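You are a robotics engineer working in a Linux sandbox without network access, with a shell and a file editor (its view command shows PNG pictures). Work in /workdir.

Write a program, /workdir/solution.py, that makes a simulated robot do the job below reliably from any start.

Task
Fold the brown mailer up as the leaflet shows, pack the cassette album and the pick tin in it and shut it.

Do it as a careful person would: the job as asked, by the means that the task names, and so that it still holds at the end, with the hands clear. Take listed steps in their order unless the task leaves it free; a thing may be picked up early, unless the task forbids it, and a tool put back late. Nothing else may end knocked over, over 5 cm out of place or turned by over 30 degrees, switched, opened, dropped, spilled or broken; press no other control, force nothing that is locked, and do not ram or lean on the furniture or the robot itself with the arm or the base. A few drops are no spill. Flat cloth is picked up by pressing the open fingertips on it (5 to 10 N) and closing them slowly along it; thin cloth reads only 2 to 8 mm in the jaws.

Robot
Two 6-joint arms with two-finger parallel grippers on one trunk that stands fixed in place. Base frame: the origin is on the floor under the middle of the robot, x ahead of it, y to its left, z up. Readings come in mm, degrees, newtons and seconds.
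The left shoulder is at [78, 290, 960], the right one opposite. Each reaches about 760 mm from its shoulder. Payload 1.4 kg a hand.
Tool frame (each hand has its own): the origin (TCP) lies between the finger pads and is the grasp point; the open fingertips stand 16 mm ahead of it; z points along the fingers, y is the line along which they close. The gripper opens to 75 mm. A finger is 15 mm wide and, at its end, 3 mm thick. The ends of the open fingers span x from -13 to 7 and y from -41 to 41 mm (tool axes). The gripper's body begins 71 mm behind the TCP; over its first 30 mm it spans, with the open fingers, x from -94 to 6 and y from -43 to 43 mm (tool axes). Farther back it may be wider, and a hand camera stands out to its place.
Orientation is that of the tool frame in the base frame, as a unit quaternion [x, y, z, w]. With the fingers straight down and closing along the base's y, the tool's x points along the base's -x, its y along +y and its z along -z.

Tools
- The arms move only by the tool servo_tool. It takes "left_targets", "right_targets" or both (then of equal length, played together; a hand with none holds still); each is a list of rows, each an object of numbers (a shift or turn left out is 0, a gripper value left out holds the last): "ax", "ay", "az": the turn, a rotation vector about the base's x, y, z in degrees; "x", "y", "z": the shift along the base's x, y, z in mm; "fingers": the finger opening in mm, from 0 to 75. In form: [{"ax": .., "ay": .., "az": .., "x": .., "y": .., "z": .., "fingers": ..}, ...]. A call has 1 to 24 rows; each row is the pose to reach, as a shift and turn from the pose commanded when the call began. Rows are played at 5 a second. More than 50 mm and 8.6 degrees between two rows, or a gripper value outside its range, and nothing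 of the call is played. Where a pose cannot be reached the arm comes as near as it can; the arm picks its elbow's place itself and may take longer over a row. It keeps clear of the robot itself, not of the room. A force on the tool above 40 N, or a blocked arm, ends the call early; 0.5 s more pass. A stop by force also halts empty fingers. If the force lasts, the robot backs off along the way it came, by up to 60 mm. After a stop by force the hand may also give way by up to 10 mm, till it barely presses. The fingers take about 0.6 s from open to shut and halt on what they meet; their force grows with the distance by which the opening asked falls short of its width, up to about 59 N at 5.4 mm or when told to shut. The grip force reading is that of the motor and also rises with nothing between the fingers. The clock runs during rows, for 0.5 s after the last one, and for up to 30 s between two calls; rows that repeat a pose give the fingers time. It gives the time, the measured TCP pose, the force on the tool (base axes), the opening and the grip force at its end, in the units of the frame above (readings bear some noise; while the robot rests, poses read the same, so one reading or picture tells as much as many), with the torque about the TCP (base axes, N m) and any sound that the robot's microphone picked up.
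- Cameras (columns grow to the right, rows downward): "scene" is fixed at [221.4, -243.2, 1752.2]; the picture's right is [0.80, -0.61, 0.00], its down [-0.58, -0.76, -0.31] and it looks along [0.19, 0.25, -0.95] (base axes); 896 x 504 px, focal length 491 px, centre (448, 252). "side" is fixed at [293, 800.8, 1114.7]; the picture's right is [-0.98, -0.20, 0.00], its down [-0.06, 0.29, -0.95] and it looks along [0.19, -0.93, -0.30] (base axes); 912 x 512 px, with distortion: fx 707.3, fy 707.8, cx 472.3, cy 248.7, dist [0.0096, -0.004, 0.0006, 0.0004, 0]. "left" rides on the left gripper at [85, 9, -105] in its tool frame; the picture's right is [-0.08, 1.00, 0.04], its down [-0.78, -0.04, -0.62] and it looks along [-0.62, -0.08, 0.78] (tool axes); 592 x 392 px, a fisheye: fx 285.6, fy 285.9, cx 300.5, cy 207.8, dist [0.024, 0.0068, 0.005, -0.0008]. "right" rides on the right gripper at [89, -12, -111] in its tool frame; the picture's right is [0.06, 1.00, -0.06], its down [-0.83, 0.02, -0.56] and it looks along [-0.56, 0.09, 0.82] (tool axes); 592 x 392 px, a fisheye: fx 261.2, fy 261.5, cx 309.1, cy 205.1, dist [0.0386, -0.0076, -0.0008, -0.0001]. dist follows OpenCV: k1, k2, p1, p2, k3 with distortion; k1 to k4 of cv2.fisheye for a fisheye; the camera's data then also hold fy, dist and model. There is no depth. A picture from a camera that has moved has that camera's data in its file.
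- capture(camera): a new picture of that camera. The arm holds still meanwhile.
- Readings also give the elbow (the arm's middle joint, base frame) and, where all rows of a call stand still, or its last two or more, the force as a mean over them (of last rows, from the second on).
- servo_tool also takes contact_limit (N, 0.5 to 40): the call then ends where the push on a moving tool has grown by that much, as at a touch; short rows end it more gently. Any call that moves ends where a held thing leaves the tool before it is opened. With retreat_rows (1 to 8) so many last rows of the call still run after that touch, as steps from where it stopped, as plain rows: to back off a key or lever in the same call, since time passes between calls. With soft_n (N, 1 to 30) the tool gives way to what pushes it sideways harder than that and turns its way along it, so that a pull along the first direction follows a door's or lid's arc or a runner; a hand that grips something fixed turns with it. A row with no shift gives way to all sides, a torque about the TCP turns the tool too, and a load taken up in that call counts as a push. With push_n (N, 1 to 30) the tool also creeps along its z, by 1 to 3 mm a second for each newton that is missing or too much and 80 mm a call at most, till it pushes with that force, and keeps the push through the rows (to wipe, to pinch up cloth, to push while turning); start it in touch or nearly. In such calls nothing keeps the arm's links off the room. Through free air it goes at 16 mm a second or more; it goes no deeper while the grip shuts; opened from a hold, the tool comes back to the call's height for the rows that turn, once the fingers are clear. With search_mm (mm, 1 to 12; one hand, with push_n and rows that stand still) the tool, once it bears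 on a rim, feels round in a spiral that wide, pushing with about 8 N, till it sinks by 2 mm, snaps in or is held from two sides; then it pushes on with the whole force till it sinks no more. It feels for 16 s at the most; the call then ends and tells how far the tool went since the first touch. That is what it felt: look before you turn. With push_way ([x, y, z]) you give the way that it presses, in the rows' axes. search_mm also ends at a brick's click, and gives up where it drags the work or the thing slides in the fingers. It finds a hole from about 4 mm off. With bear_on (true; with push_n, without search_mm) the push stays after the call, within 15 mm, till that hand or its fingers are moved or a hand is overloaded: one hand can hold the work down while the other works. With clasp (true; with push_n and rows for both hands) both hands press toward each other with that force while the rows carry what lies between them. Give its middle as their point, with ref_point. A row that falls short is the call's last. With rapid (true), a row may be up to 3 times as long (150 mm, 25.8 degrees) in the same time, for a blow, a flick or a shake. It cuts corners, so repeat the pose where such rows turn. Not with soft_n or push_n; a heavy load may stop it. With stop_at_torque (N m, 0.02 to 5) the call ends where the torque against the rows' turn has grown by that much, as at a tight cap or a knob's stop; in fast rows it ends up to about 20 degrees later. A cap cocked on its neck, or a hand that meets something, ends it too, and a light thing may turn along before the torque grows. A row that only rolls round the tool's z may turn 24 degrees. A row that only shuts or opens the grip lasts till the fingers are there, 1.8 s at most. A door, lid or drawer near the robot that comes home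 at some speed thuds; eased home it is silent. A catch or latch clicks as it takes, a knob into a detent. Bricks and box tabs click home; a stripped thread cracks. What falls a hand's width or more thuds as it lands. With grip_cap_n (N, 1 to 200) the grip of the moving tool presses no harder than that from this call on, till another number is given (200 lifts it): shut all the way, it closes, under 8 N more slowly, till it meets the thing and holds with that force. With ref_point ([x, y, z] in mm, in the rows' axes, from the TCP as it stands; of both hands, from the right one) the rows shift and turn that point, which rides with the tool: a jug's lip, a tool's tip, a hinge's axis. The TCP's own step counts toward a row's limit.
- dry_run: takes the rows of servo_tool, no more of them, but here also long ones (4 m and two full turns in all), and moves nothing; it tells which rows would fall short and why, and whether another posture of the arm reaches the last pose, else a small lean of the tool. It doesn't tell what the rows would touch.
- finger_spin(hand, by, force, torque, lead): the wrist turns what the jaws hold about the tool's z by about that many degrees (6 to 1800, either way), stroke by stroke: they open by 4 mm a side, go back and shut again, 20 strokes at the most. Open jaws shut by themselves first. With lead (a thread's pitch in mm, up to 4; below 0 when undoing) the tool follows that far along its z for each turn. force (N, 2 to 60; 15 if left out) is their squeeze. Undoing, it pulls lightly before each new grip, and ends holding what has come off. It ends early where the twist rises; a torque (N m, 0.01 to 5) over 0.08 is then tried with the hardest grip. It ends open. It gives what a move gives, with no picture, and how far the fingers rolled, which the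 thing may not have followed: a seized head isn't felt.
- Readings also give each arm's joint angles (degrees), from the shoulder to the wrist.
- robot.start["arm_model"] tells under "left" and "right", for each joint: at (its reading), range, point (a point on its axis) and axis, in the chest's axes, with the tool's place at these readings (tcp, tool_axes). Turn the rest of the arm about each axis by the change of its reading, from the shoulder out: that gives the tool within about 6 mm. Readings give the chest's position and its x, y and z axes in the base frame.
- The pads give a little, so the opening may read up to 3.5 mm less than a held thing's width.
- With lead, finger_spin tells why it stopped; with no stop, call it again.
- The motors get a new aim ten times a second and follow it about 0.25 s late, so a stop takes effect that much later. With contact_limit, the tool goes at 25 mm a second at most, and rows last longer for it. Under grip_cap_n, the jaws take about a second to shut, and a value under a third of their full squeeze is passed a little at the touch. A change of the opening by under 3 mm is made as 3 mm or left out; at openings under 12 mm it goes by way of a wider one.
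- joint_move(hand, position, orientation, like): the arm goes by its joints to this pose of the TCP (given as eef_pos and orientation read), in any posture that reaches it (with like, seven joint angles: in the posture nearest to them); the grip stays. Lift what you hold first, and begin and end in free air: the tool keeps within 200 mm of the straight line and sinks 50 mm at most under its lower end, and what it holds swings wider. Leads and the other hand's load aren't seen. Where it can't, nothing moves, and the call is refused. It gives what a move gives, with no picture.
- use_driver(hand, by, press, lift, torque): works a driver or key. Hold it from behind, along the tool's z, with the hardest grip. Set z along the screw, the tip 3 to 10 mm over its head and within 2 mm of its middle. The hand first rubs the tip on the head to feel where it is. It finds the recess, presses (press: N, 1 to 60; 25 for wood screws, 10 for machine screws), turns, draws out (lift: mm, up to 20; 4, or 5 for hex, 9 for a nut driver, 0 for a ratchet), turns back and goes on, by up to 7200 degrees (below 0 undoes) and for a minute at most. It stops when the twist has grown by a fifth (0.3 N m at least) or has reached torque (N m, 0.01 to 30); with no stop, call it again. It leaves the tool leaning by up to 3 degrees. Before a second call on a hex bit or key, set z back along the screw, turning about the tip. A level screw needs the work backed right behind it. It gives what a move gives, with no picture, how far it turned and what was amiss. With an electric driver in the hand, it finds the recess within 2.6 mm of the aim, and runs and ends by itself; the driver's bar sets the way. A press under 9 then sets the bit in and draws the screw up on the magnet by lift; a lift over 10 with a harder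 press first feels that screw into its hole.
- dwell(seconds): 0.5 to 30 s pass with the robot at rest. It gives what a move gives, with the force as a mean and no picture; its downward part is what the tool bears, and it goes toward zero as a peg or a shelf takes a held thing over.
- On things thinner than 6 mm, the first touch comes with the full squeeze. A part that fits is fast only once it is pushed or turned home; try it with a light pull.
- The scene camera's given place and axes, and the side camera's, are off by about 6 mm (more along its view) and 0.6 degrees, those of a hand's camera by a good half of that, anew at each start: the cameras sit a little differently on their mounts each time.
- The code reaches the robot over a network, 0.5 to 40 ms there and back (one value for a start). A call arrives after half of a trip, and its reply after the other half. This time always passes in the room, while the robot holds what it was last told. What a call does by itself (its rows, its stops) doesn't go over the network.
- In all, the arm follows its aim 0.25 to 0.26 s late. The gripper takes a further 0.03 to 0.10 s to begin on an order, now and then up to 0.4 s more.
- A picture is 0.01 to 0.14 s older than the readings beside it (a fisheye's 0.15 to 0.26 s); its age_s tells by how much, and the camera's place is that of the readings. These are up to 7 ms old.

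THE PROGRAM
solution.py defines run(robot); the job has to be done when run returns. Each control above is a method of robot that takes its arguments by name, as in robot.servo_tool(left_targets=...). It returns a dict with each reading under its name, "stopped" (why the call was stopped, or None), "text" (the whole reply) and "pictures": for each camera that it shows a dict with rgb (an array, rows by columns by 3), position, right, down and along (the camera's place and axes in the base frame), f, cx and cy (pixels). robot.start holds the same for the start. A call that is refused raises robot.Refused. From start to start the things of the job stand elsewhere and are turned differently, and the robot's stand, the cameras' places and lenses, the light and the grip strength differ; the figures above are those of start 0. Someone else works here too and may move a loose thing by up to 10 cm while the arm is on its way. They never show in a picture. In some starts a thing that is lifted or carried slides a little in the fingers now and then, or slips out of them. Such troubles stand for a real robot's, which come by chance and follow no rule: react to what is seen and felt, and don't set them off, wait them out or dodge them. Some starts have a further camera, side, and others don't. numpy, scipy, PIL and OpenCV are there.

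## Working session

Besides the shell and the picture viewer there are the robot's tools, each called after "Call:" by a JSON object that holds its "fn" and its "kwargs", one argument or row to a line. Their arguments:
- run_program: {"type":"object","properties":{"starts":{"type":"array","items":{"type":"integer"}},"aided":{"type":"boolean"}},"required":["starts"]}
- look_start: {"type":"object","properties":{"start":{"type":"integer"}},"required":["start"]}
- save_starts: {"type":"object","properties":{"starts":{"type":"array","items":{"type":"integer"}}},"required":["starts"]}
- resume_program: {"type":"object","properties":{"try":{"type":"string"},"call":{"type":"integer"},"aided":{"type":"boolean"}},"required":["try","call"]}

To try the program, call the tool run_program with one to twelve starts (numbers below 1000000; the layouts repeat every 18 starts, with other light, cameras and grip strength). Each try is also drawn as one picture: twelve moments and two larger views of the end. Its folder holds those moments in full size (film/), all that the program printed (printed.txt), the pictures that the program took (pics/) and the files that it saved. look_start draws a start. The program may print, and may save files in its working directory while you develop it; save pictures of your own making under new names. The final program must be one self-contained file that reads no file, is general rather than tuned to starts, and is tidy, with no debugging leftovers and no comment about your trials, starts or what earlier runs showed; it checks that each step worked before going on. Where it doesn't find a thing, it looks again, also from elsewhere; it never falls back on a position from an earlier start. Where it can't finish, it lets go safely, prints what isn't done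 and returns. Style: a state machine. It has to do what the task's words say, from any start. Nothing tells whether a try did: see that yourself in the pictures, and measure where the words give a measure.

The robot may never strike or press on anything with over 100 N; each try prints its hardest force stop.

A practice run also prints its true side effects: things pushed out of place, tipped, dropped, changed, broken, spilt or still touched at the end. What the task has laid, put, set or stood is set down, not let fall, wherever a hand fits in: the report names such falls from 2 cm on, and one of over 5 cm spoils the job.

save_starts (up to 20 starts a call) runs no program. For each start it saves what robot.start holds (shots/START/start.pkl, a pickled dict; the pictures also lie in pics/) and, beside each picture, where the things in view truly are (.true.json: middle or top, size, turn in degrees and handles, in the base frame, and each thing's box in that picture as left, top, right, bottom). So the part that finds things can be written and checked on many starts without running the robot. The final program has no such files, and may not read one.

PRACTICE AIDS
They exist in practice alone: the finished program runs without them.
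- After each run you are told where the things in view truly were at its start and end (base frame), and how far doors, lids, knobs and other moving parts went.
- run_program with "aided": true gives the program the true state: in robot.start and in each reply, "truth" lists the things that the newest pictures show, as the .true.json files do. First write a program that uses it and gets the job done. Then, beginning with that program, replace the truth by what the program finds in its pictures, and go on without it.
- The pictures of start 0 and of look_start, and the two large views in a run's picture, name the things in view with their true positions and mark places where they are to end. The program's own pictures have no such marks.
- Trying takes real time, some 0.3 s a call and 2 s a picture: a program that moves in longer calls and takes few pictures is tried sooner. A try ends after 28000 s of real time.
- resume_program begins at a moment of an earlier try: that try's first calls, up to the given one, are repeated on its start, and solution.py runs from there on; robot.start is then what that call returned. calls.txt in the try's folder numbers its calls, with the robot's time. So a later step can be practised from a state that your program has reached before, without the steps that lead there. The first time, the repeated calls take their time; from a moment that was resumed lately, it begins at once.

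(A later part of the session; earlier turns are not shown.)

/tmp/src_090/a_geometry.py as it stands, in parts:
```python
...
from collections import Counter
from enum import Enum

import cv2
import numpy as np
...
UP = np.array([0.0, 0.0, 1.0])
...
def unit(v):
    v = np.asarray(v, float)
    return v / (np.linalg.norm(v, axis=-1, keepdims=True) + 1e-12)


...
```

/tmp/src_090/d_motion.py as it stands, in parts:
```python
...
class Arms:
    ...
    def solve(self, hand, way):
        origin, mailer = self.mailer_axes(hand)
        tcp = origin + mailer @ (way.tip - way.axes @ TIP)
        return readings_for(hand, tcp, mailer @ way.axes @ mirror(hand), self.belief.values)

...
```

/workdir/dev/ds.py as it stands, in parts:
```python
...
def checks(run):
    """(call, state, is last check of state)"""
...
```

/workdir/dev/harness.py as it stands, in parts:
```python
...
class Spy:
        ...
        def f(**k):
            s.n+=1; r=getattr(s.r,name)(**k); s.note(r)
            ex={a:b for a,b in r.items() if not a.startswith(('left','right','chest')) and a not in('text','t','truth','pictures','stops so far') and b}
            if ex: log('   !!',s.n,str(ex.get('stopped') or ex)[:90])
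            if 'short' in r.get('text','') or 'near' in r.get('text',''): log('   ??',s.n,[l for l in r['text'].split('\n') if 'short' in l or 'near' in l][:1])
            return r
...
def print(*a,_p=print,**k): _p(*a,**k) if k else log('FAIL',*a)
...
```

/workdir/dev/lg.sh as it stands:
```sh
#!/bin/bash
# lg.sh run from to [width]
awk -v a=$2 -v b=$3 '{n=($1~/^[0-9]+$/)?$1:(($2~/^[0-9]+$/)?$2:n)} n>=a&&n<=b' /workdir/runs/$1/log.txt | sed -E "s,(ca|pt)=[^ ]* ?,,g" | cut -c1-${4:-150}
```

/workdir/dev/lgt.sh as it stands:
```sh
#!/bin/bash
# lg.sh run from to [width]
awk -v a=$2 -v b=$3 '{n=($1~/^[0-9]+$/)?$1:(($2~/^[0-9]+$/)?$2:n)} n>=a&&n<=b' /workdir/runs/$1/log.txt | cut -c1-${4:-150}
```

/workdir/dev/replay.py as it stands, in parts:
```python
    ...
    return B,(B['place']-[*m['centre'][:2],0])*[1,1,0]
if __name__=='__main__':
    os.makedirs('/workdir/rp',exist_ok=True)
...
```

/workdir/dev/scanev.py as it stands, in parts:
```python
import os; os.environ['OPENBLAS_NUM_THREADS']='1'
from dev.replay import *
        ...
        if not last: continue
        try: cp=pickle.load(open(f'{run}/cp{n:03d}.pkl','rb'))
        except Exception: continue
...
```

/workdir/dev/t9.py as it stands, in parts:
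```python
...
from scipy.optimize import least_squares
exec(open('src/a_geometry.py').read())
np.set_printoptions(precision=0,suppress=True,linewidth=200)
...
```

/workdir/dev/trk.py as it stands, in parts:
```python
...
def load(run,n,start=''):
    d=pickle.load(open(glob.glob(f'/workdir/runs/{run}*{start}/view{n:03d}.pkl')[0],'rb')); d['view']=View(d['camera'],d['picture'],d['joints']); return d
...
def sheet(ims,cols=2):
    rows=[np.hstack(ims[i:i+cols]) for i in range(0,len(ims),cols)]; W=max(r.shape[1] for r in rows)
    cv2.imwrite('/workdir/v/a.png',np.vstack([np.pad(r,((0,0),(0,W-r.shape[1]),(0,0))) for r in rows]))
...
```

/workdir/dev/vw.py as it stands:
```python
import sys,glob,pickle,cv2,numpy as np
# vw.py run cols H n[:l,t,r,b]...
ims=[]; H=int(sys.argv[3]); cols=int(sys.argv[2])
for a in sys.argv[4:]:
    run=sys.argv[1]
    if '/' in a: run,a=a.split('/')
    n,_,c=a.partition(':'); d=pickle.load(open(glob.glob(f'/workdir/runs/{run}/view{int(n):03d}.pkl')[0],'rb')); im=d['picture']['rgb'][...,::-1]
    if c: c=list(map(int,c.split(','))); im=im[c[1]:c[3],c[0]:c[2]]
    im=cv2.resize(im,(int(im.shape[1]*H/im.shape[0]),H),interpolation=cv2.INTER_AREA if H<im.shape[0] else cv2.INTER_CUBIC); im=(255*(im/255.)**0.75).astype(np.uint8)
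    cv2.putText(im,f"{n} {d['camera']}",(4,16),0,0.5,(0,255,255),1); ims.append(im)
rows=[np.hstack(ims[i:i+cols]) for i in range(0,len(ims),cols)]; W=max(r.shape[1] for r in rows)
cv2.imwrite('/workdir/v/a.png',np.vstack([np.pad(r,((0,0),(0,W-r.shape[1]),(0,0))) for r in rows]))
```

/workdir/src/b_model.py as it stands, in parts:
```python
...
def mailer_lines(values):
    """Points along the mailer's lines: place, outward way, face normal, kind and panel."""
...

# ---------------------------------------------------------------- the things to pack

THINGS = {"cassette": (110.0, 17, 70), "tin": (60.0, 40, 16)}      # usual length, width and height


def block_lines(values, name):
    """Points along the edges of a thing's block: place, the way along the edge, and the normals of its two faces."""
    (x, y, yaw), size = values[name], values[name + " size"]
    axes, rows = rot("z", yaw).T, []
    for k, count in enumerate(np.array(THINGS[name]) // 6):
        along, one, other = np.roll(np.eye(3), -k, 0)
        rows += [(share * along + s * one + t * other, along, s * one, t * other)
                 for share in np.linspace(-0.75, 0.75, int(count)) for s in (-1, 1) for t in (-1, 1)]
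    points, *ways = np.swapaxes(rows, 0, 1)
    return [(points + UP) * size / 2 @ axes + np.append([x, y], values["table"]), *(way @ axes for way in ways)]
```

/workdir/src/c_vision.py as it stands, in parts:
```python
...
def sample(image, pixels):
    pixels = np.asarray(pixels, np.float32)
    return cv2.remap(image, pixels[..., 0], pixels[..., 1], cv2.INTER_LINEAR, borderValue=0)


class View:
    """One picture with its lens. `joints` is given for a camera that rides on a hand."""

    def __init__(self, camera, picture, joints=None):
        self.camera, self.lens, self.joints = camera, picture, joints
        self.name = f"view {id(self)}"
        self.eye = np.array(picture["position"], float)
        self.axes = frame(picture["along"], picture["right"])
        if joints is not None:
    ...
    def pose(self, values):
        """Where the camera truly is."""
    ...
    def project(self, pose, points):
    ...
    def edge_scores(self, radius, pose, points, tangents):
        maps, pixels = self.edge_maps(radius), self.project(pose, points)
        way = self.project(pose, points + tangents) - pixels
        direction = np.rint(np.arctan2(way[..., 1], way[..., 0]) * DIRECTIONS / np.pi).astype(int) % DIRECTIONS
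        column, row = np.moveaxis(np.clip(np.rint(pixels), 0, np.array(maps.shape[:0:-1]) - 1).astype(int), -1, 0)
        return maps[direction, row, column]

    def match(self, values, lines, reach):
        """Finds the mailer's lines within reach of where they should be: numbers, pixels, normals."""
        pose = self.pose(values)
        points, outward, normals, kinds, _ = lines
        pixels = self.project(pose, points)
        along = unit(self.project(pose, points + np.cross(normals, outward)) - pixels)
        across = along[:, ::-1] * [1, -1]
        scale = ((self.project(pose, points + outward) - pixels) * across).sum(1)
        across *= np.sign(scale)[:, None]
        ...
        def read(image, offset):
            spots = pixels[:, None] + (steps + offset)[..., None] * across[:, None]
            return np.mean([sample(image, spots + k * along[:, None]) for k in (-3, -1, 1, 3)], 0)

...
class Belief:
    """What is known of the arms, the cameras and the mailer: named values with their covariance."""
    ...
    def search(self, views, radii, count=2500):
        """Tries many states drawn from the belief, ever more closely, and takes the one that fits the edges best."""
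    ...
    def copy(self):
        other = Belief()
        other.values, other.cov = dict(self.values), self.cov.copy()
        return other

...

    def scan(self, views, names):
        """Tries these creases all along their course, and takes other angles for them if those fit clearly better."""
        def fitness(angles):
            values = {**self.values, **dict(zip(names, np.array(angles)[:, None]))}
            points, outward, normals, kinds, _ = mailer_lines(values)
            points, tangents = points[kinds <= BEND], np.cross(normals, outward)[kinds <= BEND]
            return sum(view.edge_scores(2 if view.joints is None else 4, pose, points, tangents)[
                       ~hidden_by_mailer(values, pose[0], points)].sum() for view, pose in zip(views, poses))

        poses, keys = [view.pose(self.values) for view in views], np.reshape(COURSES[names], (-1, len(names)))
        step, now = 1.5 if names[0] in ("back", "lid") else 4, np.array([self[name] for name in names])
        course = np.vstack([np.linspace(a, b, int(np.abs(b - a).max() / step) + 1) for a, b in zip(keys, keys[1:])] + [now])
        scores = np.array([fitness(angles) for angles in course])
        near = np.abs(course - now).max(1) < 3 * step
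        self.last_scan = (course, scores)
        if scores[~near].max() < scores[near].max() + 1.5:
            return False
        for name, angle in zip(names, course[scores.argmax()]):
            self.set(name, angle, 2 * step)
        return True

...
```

View /workdir/v/a.png

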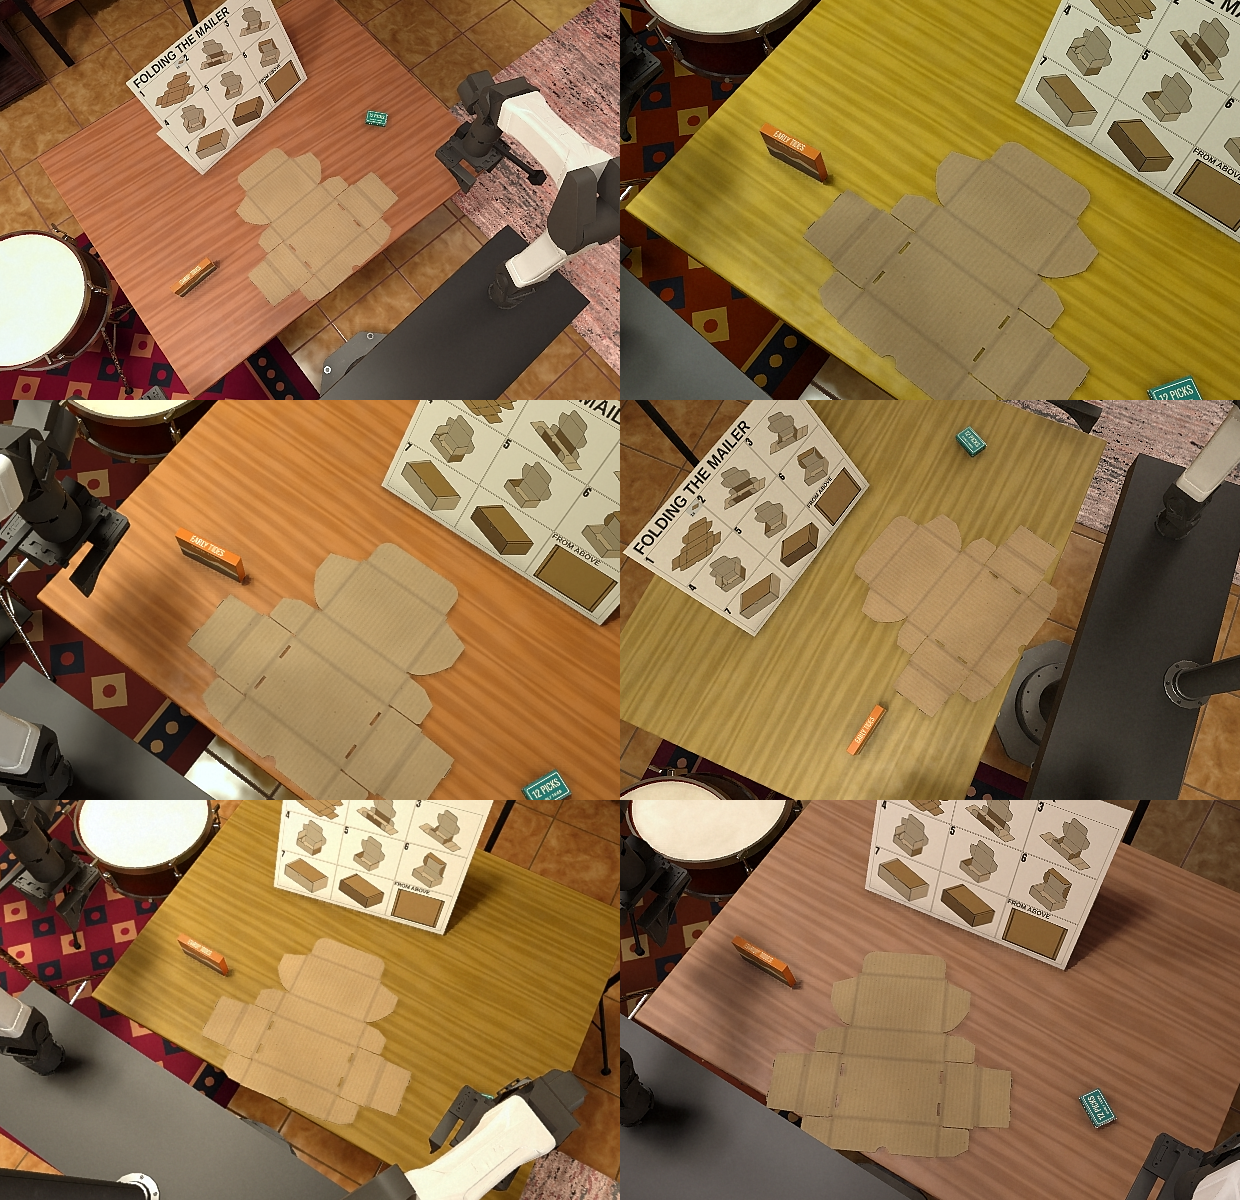

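```bash
cd /workdir && grep -n "STATE\|AID" runs/091_start7/log.txt | grep -A2 "SET_ASIDE\|PACK" | cut -c1-60; python3 dev/vw.py 091_start7 4 220 3 4 6 7 18 19 21 22 091_start6/3 091_start6/4 091_start6/21 091_start6/22
```

```text
14:19 STATE SET_ASIDE cassette t=29
16:23 AID (0.2 0.5 -0.3) [101] 
23:34 AID (0.5 0.1 -0.3) [137] 
--
200:261 STATE PACK cassette t=493
206:270 AID (0.7 0.1 0.1) [70] 
213:281 AID (0.5 -0.0 0.1) [73] 
214:281 STATE PACK tin t=529
217:286 AID (0.5 -0.0 0.1) [0] 
224:298 AID (0.3 0.1 0.2) [95] 
```

View /workdir/v/a.png

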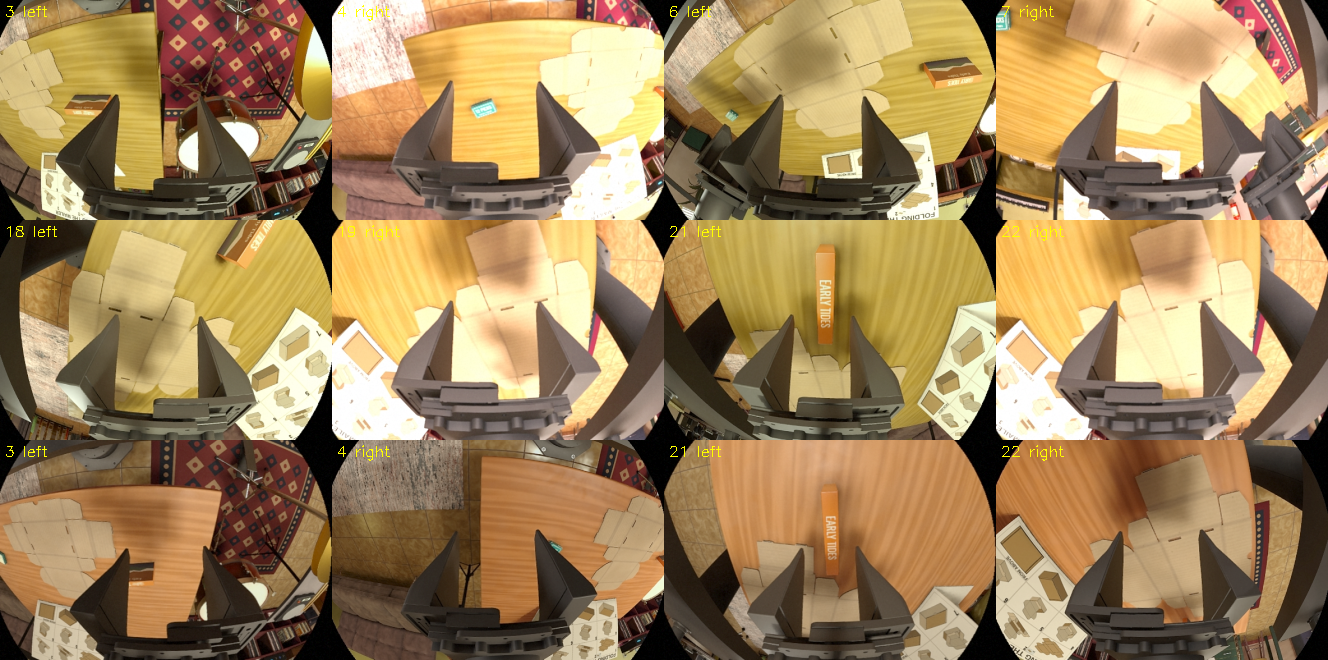

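```bash
cd /workdir && python3 - <<'P'
from dev.ds import *
def crop(run,n,k,cpn=None,S=130):
    d=ld(R(run),n); t=d['truth'][k]; v=d['view']; pose=v.pose(d['values']); c=np.array(t['centre'],float); p=v.project(pose,c); r=v.lens['f']*(75 if k=='ca' else 50)/np.linalg.norm(c-pose[0])
    if not(0<p[0]<v.lit.shape[1] and 0<p[1]<v.lit.shape[0]): return None
    im=cv2.resize(cv2.getRectSubPix(v.lens['rgb'][...,::-1].copy(),(int(2*r),)*2,tuple(map(float,p))),(S,S),interpolation=cv2.INTER_CUBIC); cv2.putText(im,f"{n}{d['camera'][0]}",(2,10),0,.35,(0,255,255)); return im,r
rows=[]
for run,k in(('091_start6','ca'),('091_start11','ca'),('090_start13','ca'),('091_start6','pt'),('091_start7','pt'),('090_start13','pt')):
    ns=sorted(int(f[-7:-4]) for f in glob.glob(R(run)+'/view*.pkl')); c=[x for x in(crop(run,n,k) for n in ns if n<45 or 265<n<350) if x is not None]
    c=[x[0] for x in c if x[1]>(45 if k=='ca' else 28)]; idx=np.linspace(0,len(c)-1,10).astype(int); rows.append(np.hstack([c[i] for i in idx]))
cv2.imwrite('v/a.png',np.vstack(rows))
P
```

```text
(no output)
```

View /workdir/v/a.png

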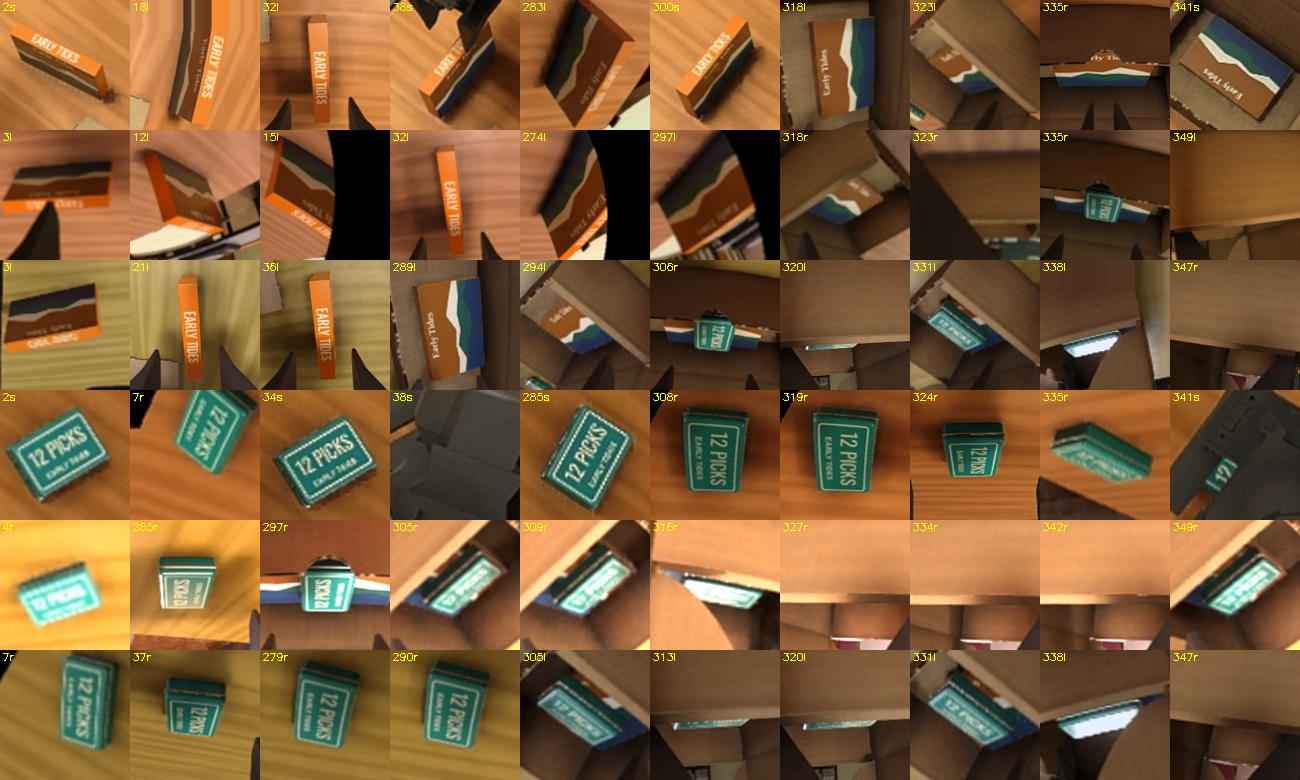

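```bash
cd /workdir && dev/lgt.sh 091_start6 319 352 190
```

```text
320 AID (-0.5 -0.5 -0.1) [140] 
320 STATE PACK tin t=596
321 travel l(1 200 111) g61 e(1 0 1) F(0 0 1)  
322 travel r(22 320 43) g75 e(-3 -1 -2) F(0 0 0)  
325 AID (-0.9 -1.1 -0.0) [51] 
326 fetch r(56 318 4) g75 e(2 -1 0) F(-1 0 0)  
   !! 328 stopped in row 5 (right hand): the held thing left the tool; the commanded pose is now the
328 fetch r(62 318 79) g23 e(4 -1 3) F(2 1 0)  pt=[451,-328,755]1/0
329 travel r(2 1 39) g0 e(-2 1 0) F(0 0 0)  
330 lay_tin r(3 2 23) g0 e(-1 2 -1) F(-2 1 6)  
331 let_go r(3 1 23) g0 e(0 0 0) F(-1 1 4)  
333 let_go r(-41 0 87) g14 e(0 -1 -1) F(1 -1 -1)  ca=[418,1,759]-93/90
336 AID (0.1 -0.7 0.1) [118] 
336 STATE PACK tin t=623
337 travel r(1 200 110) g60 e(1 0 0) F(1 0 0)  
338 travel r(34 328 45) g75 e(0 0 0) F(0 0 1)  
341 AID (-0.0 -1.1 0.1) [39] 
342 fetch r(65 325 5) g75 e(2 -1 1) F(-1 0 1)  
344 fetch r(70 324 78) g39 e(3 -1 2) F(1 0 -1)  pt=[453,-328,827]0/1
345 travel r(4 1 38) g39 e(-1 1 -1) F(0 0 0)  pt=[397,0,785]-2/1
346 lay_tin r(7 0 27) g39 e(2 0 3) F(-3 0 11)  pt=[400,1,775]-2/0
347 let_go r(7 -1 29) g39 e(1 -1 2) F(1 0 0)  pt=[401,1,775]-2/0
349 let_go r(-39 -2 94) g53 e(2 -1 1) F(1 -1 0)  
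352 AID (0.4 -0.9 -0.0) [120] 
352 STATE FOLD_WING right t=649
```

```bash
cd /workdir && cp -r src /tmp/src_091 && cat dev/ed.py && sed -n 1,25p dev/clr.py && python3 - <<'P'
s=open('src/b_model.py').read()
s=s[:s.index('# ---------------------------------------------------------------- the things to pack')]+'''# ---------------------------------------------------------------- the things to pack
# Each is a block: x, y, the height that it rests on, its turn, its roll about its length (0 or 90), and its three sizes.

THINGS = {"cassette": (110.0, 17, 70), "tin": (60.0, 40, 16)}      # usual length, width and height
ORANGE, TEAL = range(2)


def block_frame(block):
    """A block's middle, and its three half axes as rows."""
    axes = Rotation.from_euler("ZX", block[..., 3:5], degrees=True).as_matrix()
    halves = np.swapaxes(axes, -1, -2) * block[..., 5:, None] / 2
    return block[..., None, :3] + UP * np.abs(halves).sum(-2, keepdims=True), halves


def block_extent(block):
    """Length, width and height as it lies."""
    return block[[5, 7, 6] if block[4] else [5, 6, 7]]


def block_edges(name):
    """Points along the edges, in half axes: place, the way along the edge, and the normals of its two faces."""
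    rows = []
    for k, length in enumerate(THINGS[name]):
        along, one, other = np.roll(np.eye(3), -k, 0)
        rows += [(share * along + s * one + t * other, along, s * one, t * other)
                 for share in np.linspace(-0.7, 0.7, int(length / 20) + 2) for s in (-1, 1) for t in (-1, 1)]
    return np.swapaxes(rows, 0, 1)


def block_points(name, block):
    middle, halves = block_frame(block)
    return middle + block_edges(name)[0] @ halves


def block_spots(name):
    """Spots on the faces, in half axes: place, normal and colour. The cassette is orange with green waves below."""
    spots = [(np.roll([s, i, j], k), np.roll([s, 0, 0], k))
             for k in range(3) for s in (-1, 1) for i in (-0.7, 0, 0.7) for j in (-0.7, 0, 0.7)]
    points, normals = np.swapaxes(spots, 0, 1)
    return points, normals, np.where((name == "tin") | (normals[:, 1] != 0) & (points[:, 2] < 0), TEAL, ORANGE)
'''
open('src/b_model.py','w').write(s)
s=open('src/c_vision.py').read()
s=s.replace('''    def match(self, values, lines, reach):''','''    @cached_property
    def paint(self):
        """How much more orange, and how much more teal, each pixel is than those round about."""
        _, red, blue = np.moveaxis(self.colour, -1, 0)
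        ground = cv2.blur(red * self.lit, (81, 81)) / (cv2.blur(self.lit, (81, 81)) + 0.01)
        maps = np.clip([np.minimum(red - np.maximum(ground, 0.6), -0.6 - blue) / 0.3, -red / 0.25], 0, 1)
        maps = np.array([shade - cv2.blur(shade, (121, 121)) for shade in maps])
        return np.pad(maps[:, 1:-1, 1:-1], ((0, 0), (1, 1), (1, 1)))

    def block_scores(self, values, name, blocks, blur):
        """For each block: how well its edges, give or take so many millimetres, and how well its colours fit."""
        pose, (middle, halves) = self.pose(values), block_frame(blocks)
        eye = np.linalg.solve(np.swapaxes(halves, 1, 2), np.swapaxes(pose[0] - middle, 1, 2))[..., 0]
        radius = int(np.clip(blur * self.lens["f"] / np.linalg.norm(middle.mean(0) - pose[0]), 1, 8))
        points, along, one, other = block_edges(name)
        edges = self.edge_scores(radius, pose, middle + points @ halves, unit(along @ halves))
        spots, normals, colours = block_spots(name)
        paint = look_up(self.paint, colours, self.project(pose, middle + spots @ halves))
        areas = np.maximum(eye @ normals.T - 1, 0)
        return np.array([np.average(edges, 1, (np.maximum(eye @ one.T, eye @ other.T) > 1) + 1e-9), np.average(paint, 1, areas + 1e-9)])

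    def match(self, values, lines, reach):''')
s=s.replace('''        column, row = np.moveaxis(np.clip(np.rint(pixels), 0, np.array(maps.shape[:0:-1]) - 1).astype(int), -1, 0)
        return maps[direction, row, column]
''','''        return look_up(maps, direction, pixels)
''')
s=s.replace('''class View:''','''def look_up(maps, layers, pixels):
    column, row = np.moveaxis(np.clip(np.rint(pixels), 0, np.array(maps.shape[:0:-1]) - 1).astype(int), -1, 0)
    return maps[layers, row, column]


class View:''')
s=s.replace('''    def scan(self, views, names):''','''    def find_thing(self, name, views, middle, reach, floor=0):
        """Looks for a thing within reach of this place. Gives its block, and how well its edges and its colours fit."""
        usual, count = np.array(THINGS[name]), int(np.prod(reach) / 12) + 1500
        places = self.random.uniform(np.subtract(middle, reach), np.add(middle, reach), (count, 2))
        blocks = np.column_stack([places, np.full(count, self["table"] + floor), self.random.uniform(-180, 180, count),
                                  np.arange(count) % 2 * 90, np.tile(usual, (count, 1))])
        for blur in (9, 9, 6, 6, 4, 4, 2.5, 2.5, 1.5, 1.5):
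            fits = sum(view.block_scores(self.values, name, blocks, blur) for view in views)
            scores = fits.sum(0) * (1 - 3 * ((blocks[:, 5:] / usual - 1) ** 2).sum(1) - blocks[:, 4] / 900)
            order = np.argsort(-scores)
            best, fit = blocks[order[0]], fits[:, order[0]]
            kept = np.vstack([blocks[order[blocks[order, 4] == roll][:int(4 * blur)]] for roll in (0, 90)])
            jitter = self.random.normal(size=(30, *kept.shape)) * [blur / 2, blur / 2, 0, blur, 0, *(usual / 50)]
            blocks = np.vstack([kept, *(kept + jitter)])
        return best, fit

    def scan(self, views, names):''')
open('src/c_vision.py','w').write(s)
s=open('src/a_geometry.py').read().replace("from enum import Enum\n","from enum import Enum\nfrom functools import cached_property\n"); open('src/a_geometry.py','w').write(s)
P
cat > dev/th.py <<'P'
import os; os.environ['OPENBLAS_NUM_THREADS']='1'
from dev.ds import *
cv2.setNumThreads(1)
KK={'cassette':'ca','tin':'pt'}
def bel(run,n):
    cp=pickle.load(open(f'{run}/cp{n:03d}.pkl','rb')); B=Belief(); B.values,B.cov=cp[2]; return B,cp[0]['gauge']
def rep1(tag,name,b,fit,t,g,dt):
    e=b[:2]-t['centre'][:2]-g[:2]; ey=(b[3]-t['yaw']+90)%180-90; bad=np.abs(e).max()>6 or abs(ey)>6 or (b[4]>0)!=(t['tilt']>45)
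    return f"{'*' if bad else ' '} {tag} {name[:3]} e{e} {ey:.0f} roll{b[4]:.0f} ds{(b[5:]-t['size']).round()} fit{fit[0]:.2f},{fit[1]:.2f} {dt:.0f}s"
def drawb(v,B,name,b,H=260):
    px=v.project(v.pose(B.values),block_points(name,b)); im=v.lens['rgb'][...,::-1].copy()
    for p in px: cv2.circle(im,tuple(int(c) for c in np.clip(p,-9,2000)),1,(255,0,255),-1)
    return cv2.resize(im,(int(im.shape[1]*H/im.shape[0]),H),interpolation=cv2.INTER_AREA)
def survey(run,name,ns=(2,3,4,6,7,12,13),show=0):
    B,g=bel(run,19); ds=[ld(run,n) for n in ns]; t=time.time(); b,fit=B.find_thing(name,[d['view'] for d in ds],(480,0),(250,600))
    if show: sheet([drawb(d['view'],B,name,b) for d in ds],3)
    return rep1(run.split('/')[-1],name,b,fit,ds[-1]['truth'][KK[name]],g,time.time()-t)
def at(run,n,name,show=0,packed=False):
    B,g=bel(run,n); ds=[ld(run,k) for k in(n-2,n-1,n)]; T=ds[-1]['truth'][KK[name]]; t=time.time(); V=[d['view'] for d in ds]
    if packed: b,fit=B.find_thing(name,V,B['place'][:2],(35,45),3+17*(name=='tin'))
    else: b,fit=B.find_thing(name,V,T['centre'][:2]+B.random.normal(size=2)*30,(150,150))
    if show: sheet([drawb(v,B,name,b,330) for v in V],2)
    return rep1(run.split('/')[-1]+f' {n}'+' P'*packed,name,b,fit,T,g,time.time()-t)
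if __name__=='__main__':
    for run in RUNS:
        if sys.argv[1]=='s':
            for name in THINGS: print(survey(run,name),flush=True)
        else:
            for n,st,last in checks(run):
                if st.startswith(('PACK','SET_A')): print(at(run,n,st.split()[1],0,last and 'PACK' in st),flush=True)
P
dev/build.sh final; (python3 -m dev.th h > /tmp/h.txt 2>&1 &); python3 -m dev.th s > /tmp/s.txt 2>&1; cat /tmp/s.txt | cut -c1-100
```

```text
import re
def sub(name,new,f='/workdir/src/e_job.py'):
    """replace (or delete, or append) a method"""
    s=open(f).read()
    m=re.search(r'    def '+name+r'\(.*?(?=\n    def |\n    # ---|\n\n[A-Za-z#]|\Z)',s,re.S)
    if not m: s=s.rstrip('\n')+'\n\n'+new.strip('\n')+'\n'
    elif new: s=s[:m.start()]+new.strip('\n')+'\n'+s[m.end():]
    else: s=s[:m.start()]+s[m.end()+1:]
    open(f,'w').write(s)
def rep(a,b,f='/workdir/src/e_job.py'):
    s=open(f).read(); assert s.count(a)==1,(s.count(a),a); open(f,'w').write(s.replace(a,b))
"""offline clearance tool: from dev.clr import *"""
import glob,json,pickle,copy,sys
exec(''.join(open(f).read() for f in sorted(glob.glob('/workdir/src/[a-z]_*.py'))))
np.set_printoptions(precision=1,suppress=True,linewidth=200)
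class Fake:
    class Refused(Exception): pass
    start=pickle.load(open('/workdir/shots/0/start.pkl','rb'))
def job(place=(375,0,0),size=(96,59,57.5),table=740):
    j=Job(Fake()); B=j.belief; B.set('place',place,0); B.set('size',size,0); B.set('table',table,0)
    for h in HANDS: B.values[h+' joints'][:]=0
    return j
def truth(n):
    T={}
    for f in glob.glob(f'/workdir/shots/{n}/pics/*.true.json'):
        for t in json.load(open(f))['things']: T[t['name'].replace('brown mailer ','')]=t
    return T
_C={}
def cloud(op):
    op=round(op)
    if op in _C: return _C[op]
    P=[];S=[]
    for s in (0,4,8,13,19,26,34,43,52,61,70,78):
        w=np.interp(s,[0,10,50,65,78],[4,13,45,62,94]); t=np.interp(s,[0,50,80],[3,18,18])
        for x in np.linspace(-w,6.5,2+int(w/10)):
            for y in(-op/2-t,-op/2,op/2,op/2+t): P.append((x,y,15.5-s)); S.append(s)
  085_start1 cas e[-1.   1.4] 1 roll0 ds[ 0. -0. -1.] fit1.45,1.04 4s
  085_start1 tin e[1.8 4. ] -5 roll0 ds[-1. -2. -0.] fit2.60,4.28 3s
  085_start10 cas e[ 2.1 -2.3] 1 roll0 ds[ 3. -1. -2.] fit1.37,1.37 3s
* 085_start10 tin e[-2.1  7.2] 7 roll0 ds[-1. -2.  1.] fit1.61,2.91 3s
  085_start11 cas e[-0.3 -1.2] -2 roll0 ds[-1.  0. -1.] fit1.84,2.73 3s
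  085_start11 tin e[-0.6 -2.4] -1 roll0 ds[-0. -1. -1.] fit1.65,2.10 3s
  086_start12 cas e[-1.8 -0.1] 1 roll0 ds[-0. -1. -2.] fit2.23,2.41 3s
  086_start12 tin e[3.9 1.5] 0 roll0 ds[-1.  0. -1.] fit1.67,2.94 3s
* 086_start14 cas e[364.4 168.5] -80 roll0 ds[ 4.  1. -2.] fit0.67,1.82 3s
  086_start14 tin e[0.4 1.2] 0 roll0 ds[-4. -4.  1.] fit1.43,2.32 3s
  086_start16 cas e[1.6 0.6] -2 roll0 ds[ 5. -1. -2.] fit1.80,2.24 3s
  086_start16 tin e[-1.7 -0.3] 4 roll0 ds[-2. -3. -0.] fit1.65,2.50 3s
  086_start17 cas e[2.6 1.7] -3 roll0 ds[ 2.  0. -2.] fit1.50,2.41 3s
  086_start17 tin e[-1.9  4.3] 5 roll0 ds[-3. -2.  1.] fit1.35,2.06 3s
  086_start2 cas e[-0.4 -1.8] -3 roll0 ds[ 3. -1. -0.] fit1.85,2.15 3s
  086_start2 tin e[-1.4  1.9] 1 roll0 ds[-1.  0. -1.] fit1.92,2.96 3s
  086_start4 cas e[ 1.5 -1.4] -1 roll0 ds[-1.  1. -4.] fit1.12,1.59 4s
  086_start4 tin e[-1.5  3.6] -3 roll0 ds[-5. -2. -2.] fit3.01,4.45 3s
  086_start5 cas e[ 0.1 -1.5] 0 roll0 ds[-4. -1.  1.] fit1.67,2.25 4s
  086_start5 tin e[ 3.9 -2.5] 2 roll0 ds[ 1.  1. -2.] fit0.77,1.42 3s
  086_start7 cas e[-2.3 -1.2] 0 roll0 ds[-3. -1.  1.] fit1.47,1.73 3s
  086_start7 tin e[-0.2  1.4] -2 roll0 ds[ 1. -1.  0.] fit1.28,2.04 3s
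  086_start8 cas e[ 2.7 -1.2] -2 roll0 ds[2. 0. 1.] fit1.69,2.29 4s
  086_start8 tin e[-1.3  1.4] -0 roll0 ds[-2. -5. -1.] fit2.50,4.11 3s
  090_start0 cas e[ 1.4 -1.4] -2 roll0 ds[-5. -1. -2.] fit1.52,2.20 3s
  090_start0 tin e[ 0.2 -2. ] -1 roll0 ds[-3. -2. -1.] fit2.31,3.49 3s
  090_start1 cas e[-1.2  1.8] 0 roll0 ds[-1. -1. -1.] fit1.49,0.97 3s
  090_start1 tin e[0.3 2.4] -5 roll0 ds[ 1. -2. -0.] fit2.56,4.13 3s
  090_start13 cas e[0.7 0.7] -1 roll0 ds[-0.  0. -1.] fit1.78,2.37 3s
  090_start13 tin e[-2.7 -1.5] 3 roll0 ds[-1. -1. -2.] fit1.76,3.04 3s
  090_start15 cas e[-0.1  1.3] -1 roll0 ds[ 2.  0. -0.] fit1.76,1.83 4s
  090_start15 tin e[1.3 0.2] 4 roll0 ds[-2. -4. -1.] fit1.80,2.94 3s
  090_start2 cas e[ 0.9 -1.7] -2 roll0 ds[-0. -1. -1.] fit1.81,2.18 3s
  090_start2 tin e[-2.6  1.3] 2 roll0 ds[ 0.  0. -0.] fit1.89,2.95 3s
  090_start3 cas e[-0.6 -2.5] -3 roll0 ds[-0. -1.  0.] fit1.32,1.48 4s
  090_start3 tin e[ 1.  -1.2] -2 roll0 ds[-3. -3.  0.] fit2.02,4.27 3s
* 090_start6 cas e[ 172.1 -328. ] -9 roll90 ds[ 1. -2. -2.] fit0.63,3.09 4s
  090_start6 tin e[-2.7 -0.2] -1 roll0 ds[-2. -1. -1.] fit1.96,2.82 3s
  090_start9 cas e[0.4 2.8] -1 roll0 ds[ 3. -1. -6.] fit1.30,1.81 3s
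  090_start9 tin e[ 2.5 -1.2] -0 roll0 ds[-7. -1. -1.] fit1.85,3.75 3s
  091_start1 cas e[0.8 2.8] 0 roll0 ds[ 2. -0. -1.] fit1.44,1.12 4s
  091_start1 tin e[1.5 2.9] -4 roll0 ds[ 1. -2. -0.] fit2.63,4.23 3s
  091_start11 cas e[-0.7 -2.7] -2 roll0 ds[ 0.  1. -1.] fit1.87,2.64 4s
  091_start11 tin e[-1.2 -2.2] 2 roll0 ds[ 1. -2. -1.] fit1.62,2.11 3s
  091_start4 cas e[ 1. -2.] -1 roll0 ds[ 3.  1. -6.] fit1.07,1.69 4s
  091_start4 tin e[-0.9  2.9] -2 roll0 ds[-6. -2. -2.] fit2.97,4.52 3s
* 091_start6 cas e[ 223.8 -284.7] -12 roll90 ds[ 3. -1. -6.] fit0.69,3.01 4s
  091_start6 tin e[-2.4  1. ] -1 roll0 ds[-4. -0. -1.] fit2.09,2.94 3s
  091_start7 cas e[-2.  -1.2] 0 roll0 ds[-1. -1.  1.] fit1.56,1.75 3s
  091_start7 tin e[-1.1 -1.1] -0 roll0 ds[1. 2. 0.] fit1.27,2.05 3s
  091_start9 cas e[-0.4  2.2] 1 roll0 ds[ 2. -1. -4.] fit1.36,1.78 3s
  091_start9 tin e[ 3.7 -1.5] 0 roll0 ds[-6. -2. -2.] fit1.82,3.86 3s
```

```bash
cd /workdir && sleep 45; wc -l /tmp/h.txt; grep '^\*' /tmp/h.txt | cut -c1-100; python3 - <<'P'
import re,numpy as np
for k in(' cas',' tin','P cas','P tin'):
    L=[l for l in open('/tmp/h.txt') if l[0]!='*' and k in l and ((' P ' in l)==('P' in k))]
    f=np.array([list(map(float,re.search(r'fit(\S+),(\S+)',l).groups())) for l in L]); print(k,len(L),np.percentile(f,[0,10,50],axis=0).T.round(2).tolist())
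P
```

```text
156 /tmp/h.txt
* 085_start10 23 tin e[ 3.9 -8. ] -3 roll0 ds[ 1. -2. -1.] fit0.46,0.92 1s
* 085_start10 34 tin e[-0.4  6.7] 2 roll0 ds[ 0.  0. -1.] fit0.46,0.78 1s
* 085_start10 267 P cas e[-20.8  81.7] 85 roll0 ds[-6. -0. -4.] fit0.97,0.77 1s
* 086_start12 292 P cas e[-21.3  73.6] -86 roll0 ds[ -1.  -0. -10.] fit0.81,1.14 1s
* 086_start12 308 P tin e[9.1 0.5] -1 roll0 ds[-4. -1. -1.] fit0.77,2.12 1s
* 086_start2 319 P tin e[6.  0.6] -1 roll0 ds[ 2. -2. -2.] fit0.65,1.73 1s
* 086_start4 34 cas e[-36.5  -1. ] -5 roll0 ds[11.  0. -4.] fit0.50,0.70 1s
* 086_start4 301 P tin e[-112.5  423.1] -46 roll0 ds[-4. -5. -3.] fit0.53,1.40 1s
* 086_start4 322 P tin e[-113.9  408.5] -47 roll0 ds[-6. -6. -2.] fit0.59,1.37 1s
* 086_start4 342 P tin e[-119.4  408.8] -49 roll0 ds[-7. -5. -2.] fit0.61,1.39 1s
* 086_start5 23 cas e[  4.5 -91.7] -18 roll90 ds[-8. -1. -9.] fit0.60,1.05 1s
* 086_start5 34 cas e[ 10.2 146.1] 61 roll0 ds[-9. -1. -6.] fit0.35,1.07 1s
* 086_start7 34 cas e[ 31.3 -26.7] 62 roll0 ds[-16.  -1.   1.] fit0.23,0.96 1s
* 086_start7 293 P tin e[ 8.  -1.6] 1 roll0 ds[ 1.  1. -0.] fit0.43,1.67 1s
* 086_start8 311 tin e[-6.9  2.4] 4 roll0 ds[-6. -2. -1.] fit0.94,1.14 1s
* 090_start0 272 P cas e[-2.5 47.1] -14 roll90 ds[-7. -1. -0.] fit0.17,1.17 1s
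* 090_start1 23 cas e[ -21.7 -124.4] 84 roll90 ds[-15.  -0.  -6.] fit0.40,0.48 1s
* 090_start3 34 cas e[  2.3 -26.2] -26 roll0 ds[14. -1. -1.] fit0.29,0.67 1s
* 090_start6 23 tin e[-6.8 -0.6] 1 roll0 ds[-3. -0. -0.] fit0.45,0.76 1s
* 091_start1 23 cas e[  -6.7 -129.9] 82 roll90 ds[ 9. -0. -3.] fit0.36,0.42 1s
* 091_start1 302 P tin e[ 6.4 -0.5] 1 roll0 ds[-2. -2. -1.] fit0.61,1.31 1s
* 091_start4 327 P tin e[4.9 0.4] 10 roll0 ds[-5. -3. -2.] fit0.70,1.94 1s
* 091_start6 23 cas e[  39.4 -105.4] 27 roll90 ds[-3. -1. -1.] fit0.41,1.35 1s
* 091_start6 34 cas e[  35.5 -116.3] -56 roll90 ds[ 5. -1. -3.] fit0.38,1.27 1s
* 091_start6 336 P tin e[-14.  308.7] -77 roll0 ds[-1. -4. -0.] fit0.32,1.16 1s
* 091_start6 352 P tin e[ 7.6 -0.9] -5 roll0 ds[-2. -3. -1.] fit0.43,1.59 1s
* 091_start9 23 cas e[-0.1 -6.4] -0 roll0 ds[ 12.  -1. -10.] fit0.56,1.02 1s
* 091_start9 319 P tin e[ 8.  -2.3] 3 roll0 ds[-7. -4. -1.] fit0.52,1.57 1s
 cas 60 [[0.52, 0.7, 0.88], [0.63, 0.88, 1.21]]
 tin 35 [[0.45, 0.5, 0.88], [0.59, 0.82, 1.35]]
P cas 19 [[0.51, 0.54, 0.71], [0.68, 0.77, 1.06]]
P tin 14 [[0.57, 0.59, 0.7], [1.23, 1.31, 1.7]]
```

```bash
cd /workdir && python3 - <<'P'
from dev.th import *
ims=[]
for run,n in(('086_start5',21),('086_start7',32),('090_start1',21),('091_start6',21),('091_start6',23),('086_start14',2)):
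    v=ld(R(run),n)['view']; im=v.lens['rgb'][...,::-1]; p=(np.clip(np.dstack([v.paint[1],v.paint[1],v.paint[0]]),0,1)*255).astype(np.uint8)
    ims+=[cv2.resize(x,(330,218),interpolation=cv2.INTER_AREA) for x in(im,p)]
sheet(ims,4)
# colour statistics relative to card
S={}
for run in RUNS:
    B,g=bel(run,19)
    for n in(2,3,4,6,7,12,13):
        d=ld(run,n); v=d['view']; pose=v.pose(B.values); L=mailer_lines(B.values); c=sample(v.colour,v.project(pose,L[0]-8*L[1])[None])[0]; lit=sample(v.lit,v.project(pose,L[0]-8*L[1])[None])[0]>.99
        if lit.sum()<60: continue
        card=np.median(c[lit],0); S.setdefault('card',[]).append(card)
        for name in THINGS:
            t=d['truth'][KK[name]]; b=np.array([*(t['centre'][:2]+g[:2]),B['table'],t['yaw'],0,*t['size']]); m,hv=block_frame(b); sp,nr,col=block_spots(name); P=m+sp@hv; f=(unit(pose[0]-P)*unit(nr@hv)).sum(1)>.3
            c=sample(v.colour,v.project(pose,P)[None])[0]
            for k,sel in(('top',nr[:,2]>0),('side o',(nr[:,2]==0)&(col==0)),('side t',(nr[:,2]==0)&(col==1))):
                sel=sel&f&(c[:,0]>0)
                if sel.sum()>2: S.setdefault(name+' '+k,[]).append(np.median(c[sel],0)-card)
np.set_printoptions(precision=2)
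for k,v in S.items(): print(k,len(v),*np.percentile(v,[5,25,50,75,95],axis=0).T)
P
```

```text
card 182 [4.81 4.93 5.01 5.09 5.22] [0.25 0.37 0.44 0.5  0.61] [-0.74 -0.64 -0.57 -0.5  -0.42]
cassette top 120 [-1.69 -1.27 -0.07 -0.02  0.11] [-0.1   0.1   0.37  0.6   0.72] [-1.13 -0.69 -0.35  0.1   0.37]
cassette side o 147 [-1.54 -1.   -0.7  -0.58 -0.46] [-0.03  0.51  0.79  1.03  1.31] [-1.79 -1.1  -0.73 -0.35  0.31]
cassette side t 88 [-1.59 -1.38 -1.25 -1.13 -0.88] [-0.09  0.03  0.1   0.17  0.31] [-0.18 -0.03  0.21  0.33  0.5 ]
tin top 132 [-1.83 -0.5  -0.27 -0.12  0.16] [-1.42 -1.19 -0.82 -0.27  0.08] [-0.06  0.16  0.27  0.35  0.46]
tin side t 127 [-1.87 -1.17 -0.86 -0.61 -0.3 ] [-1.33 -0.99 -0.7  -0.48  0.06] [-0.24  0.05  0.14  0.25  0.39]
```

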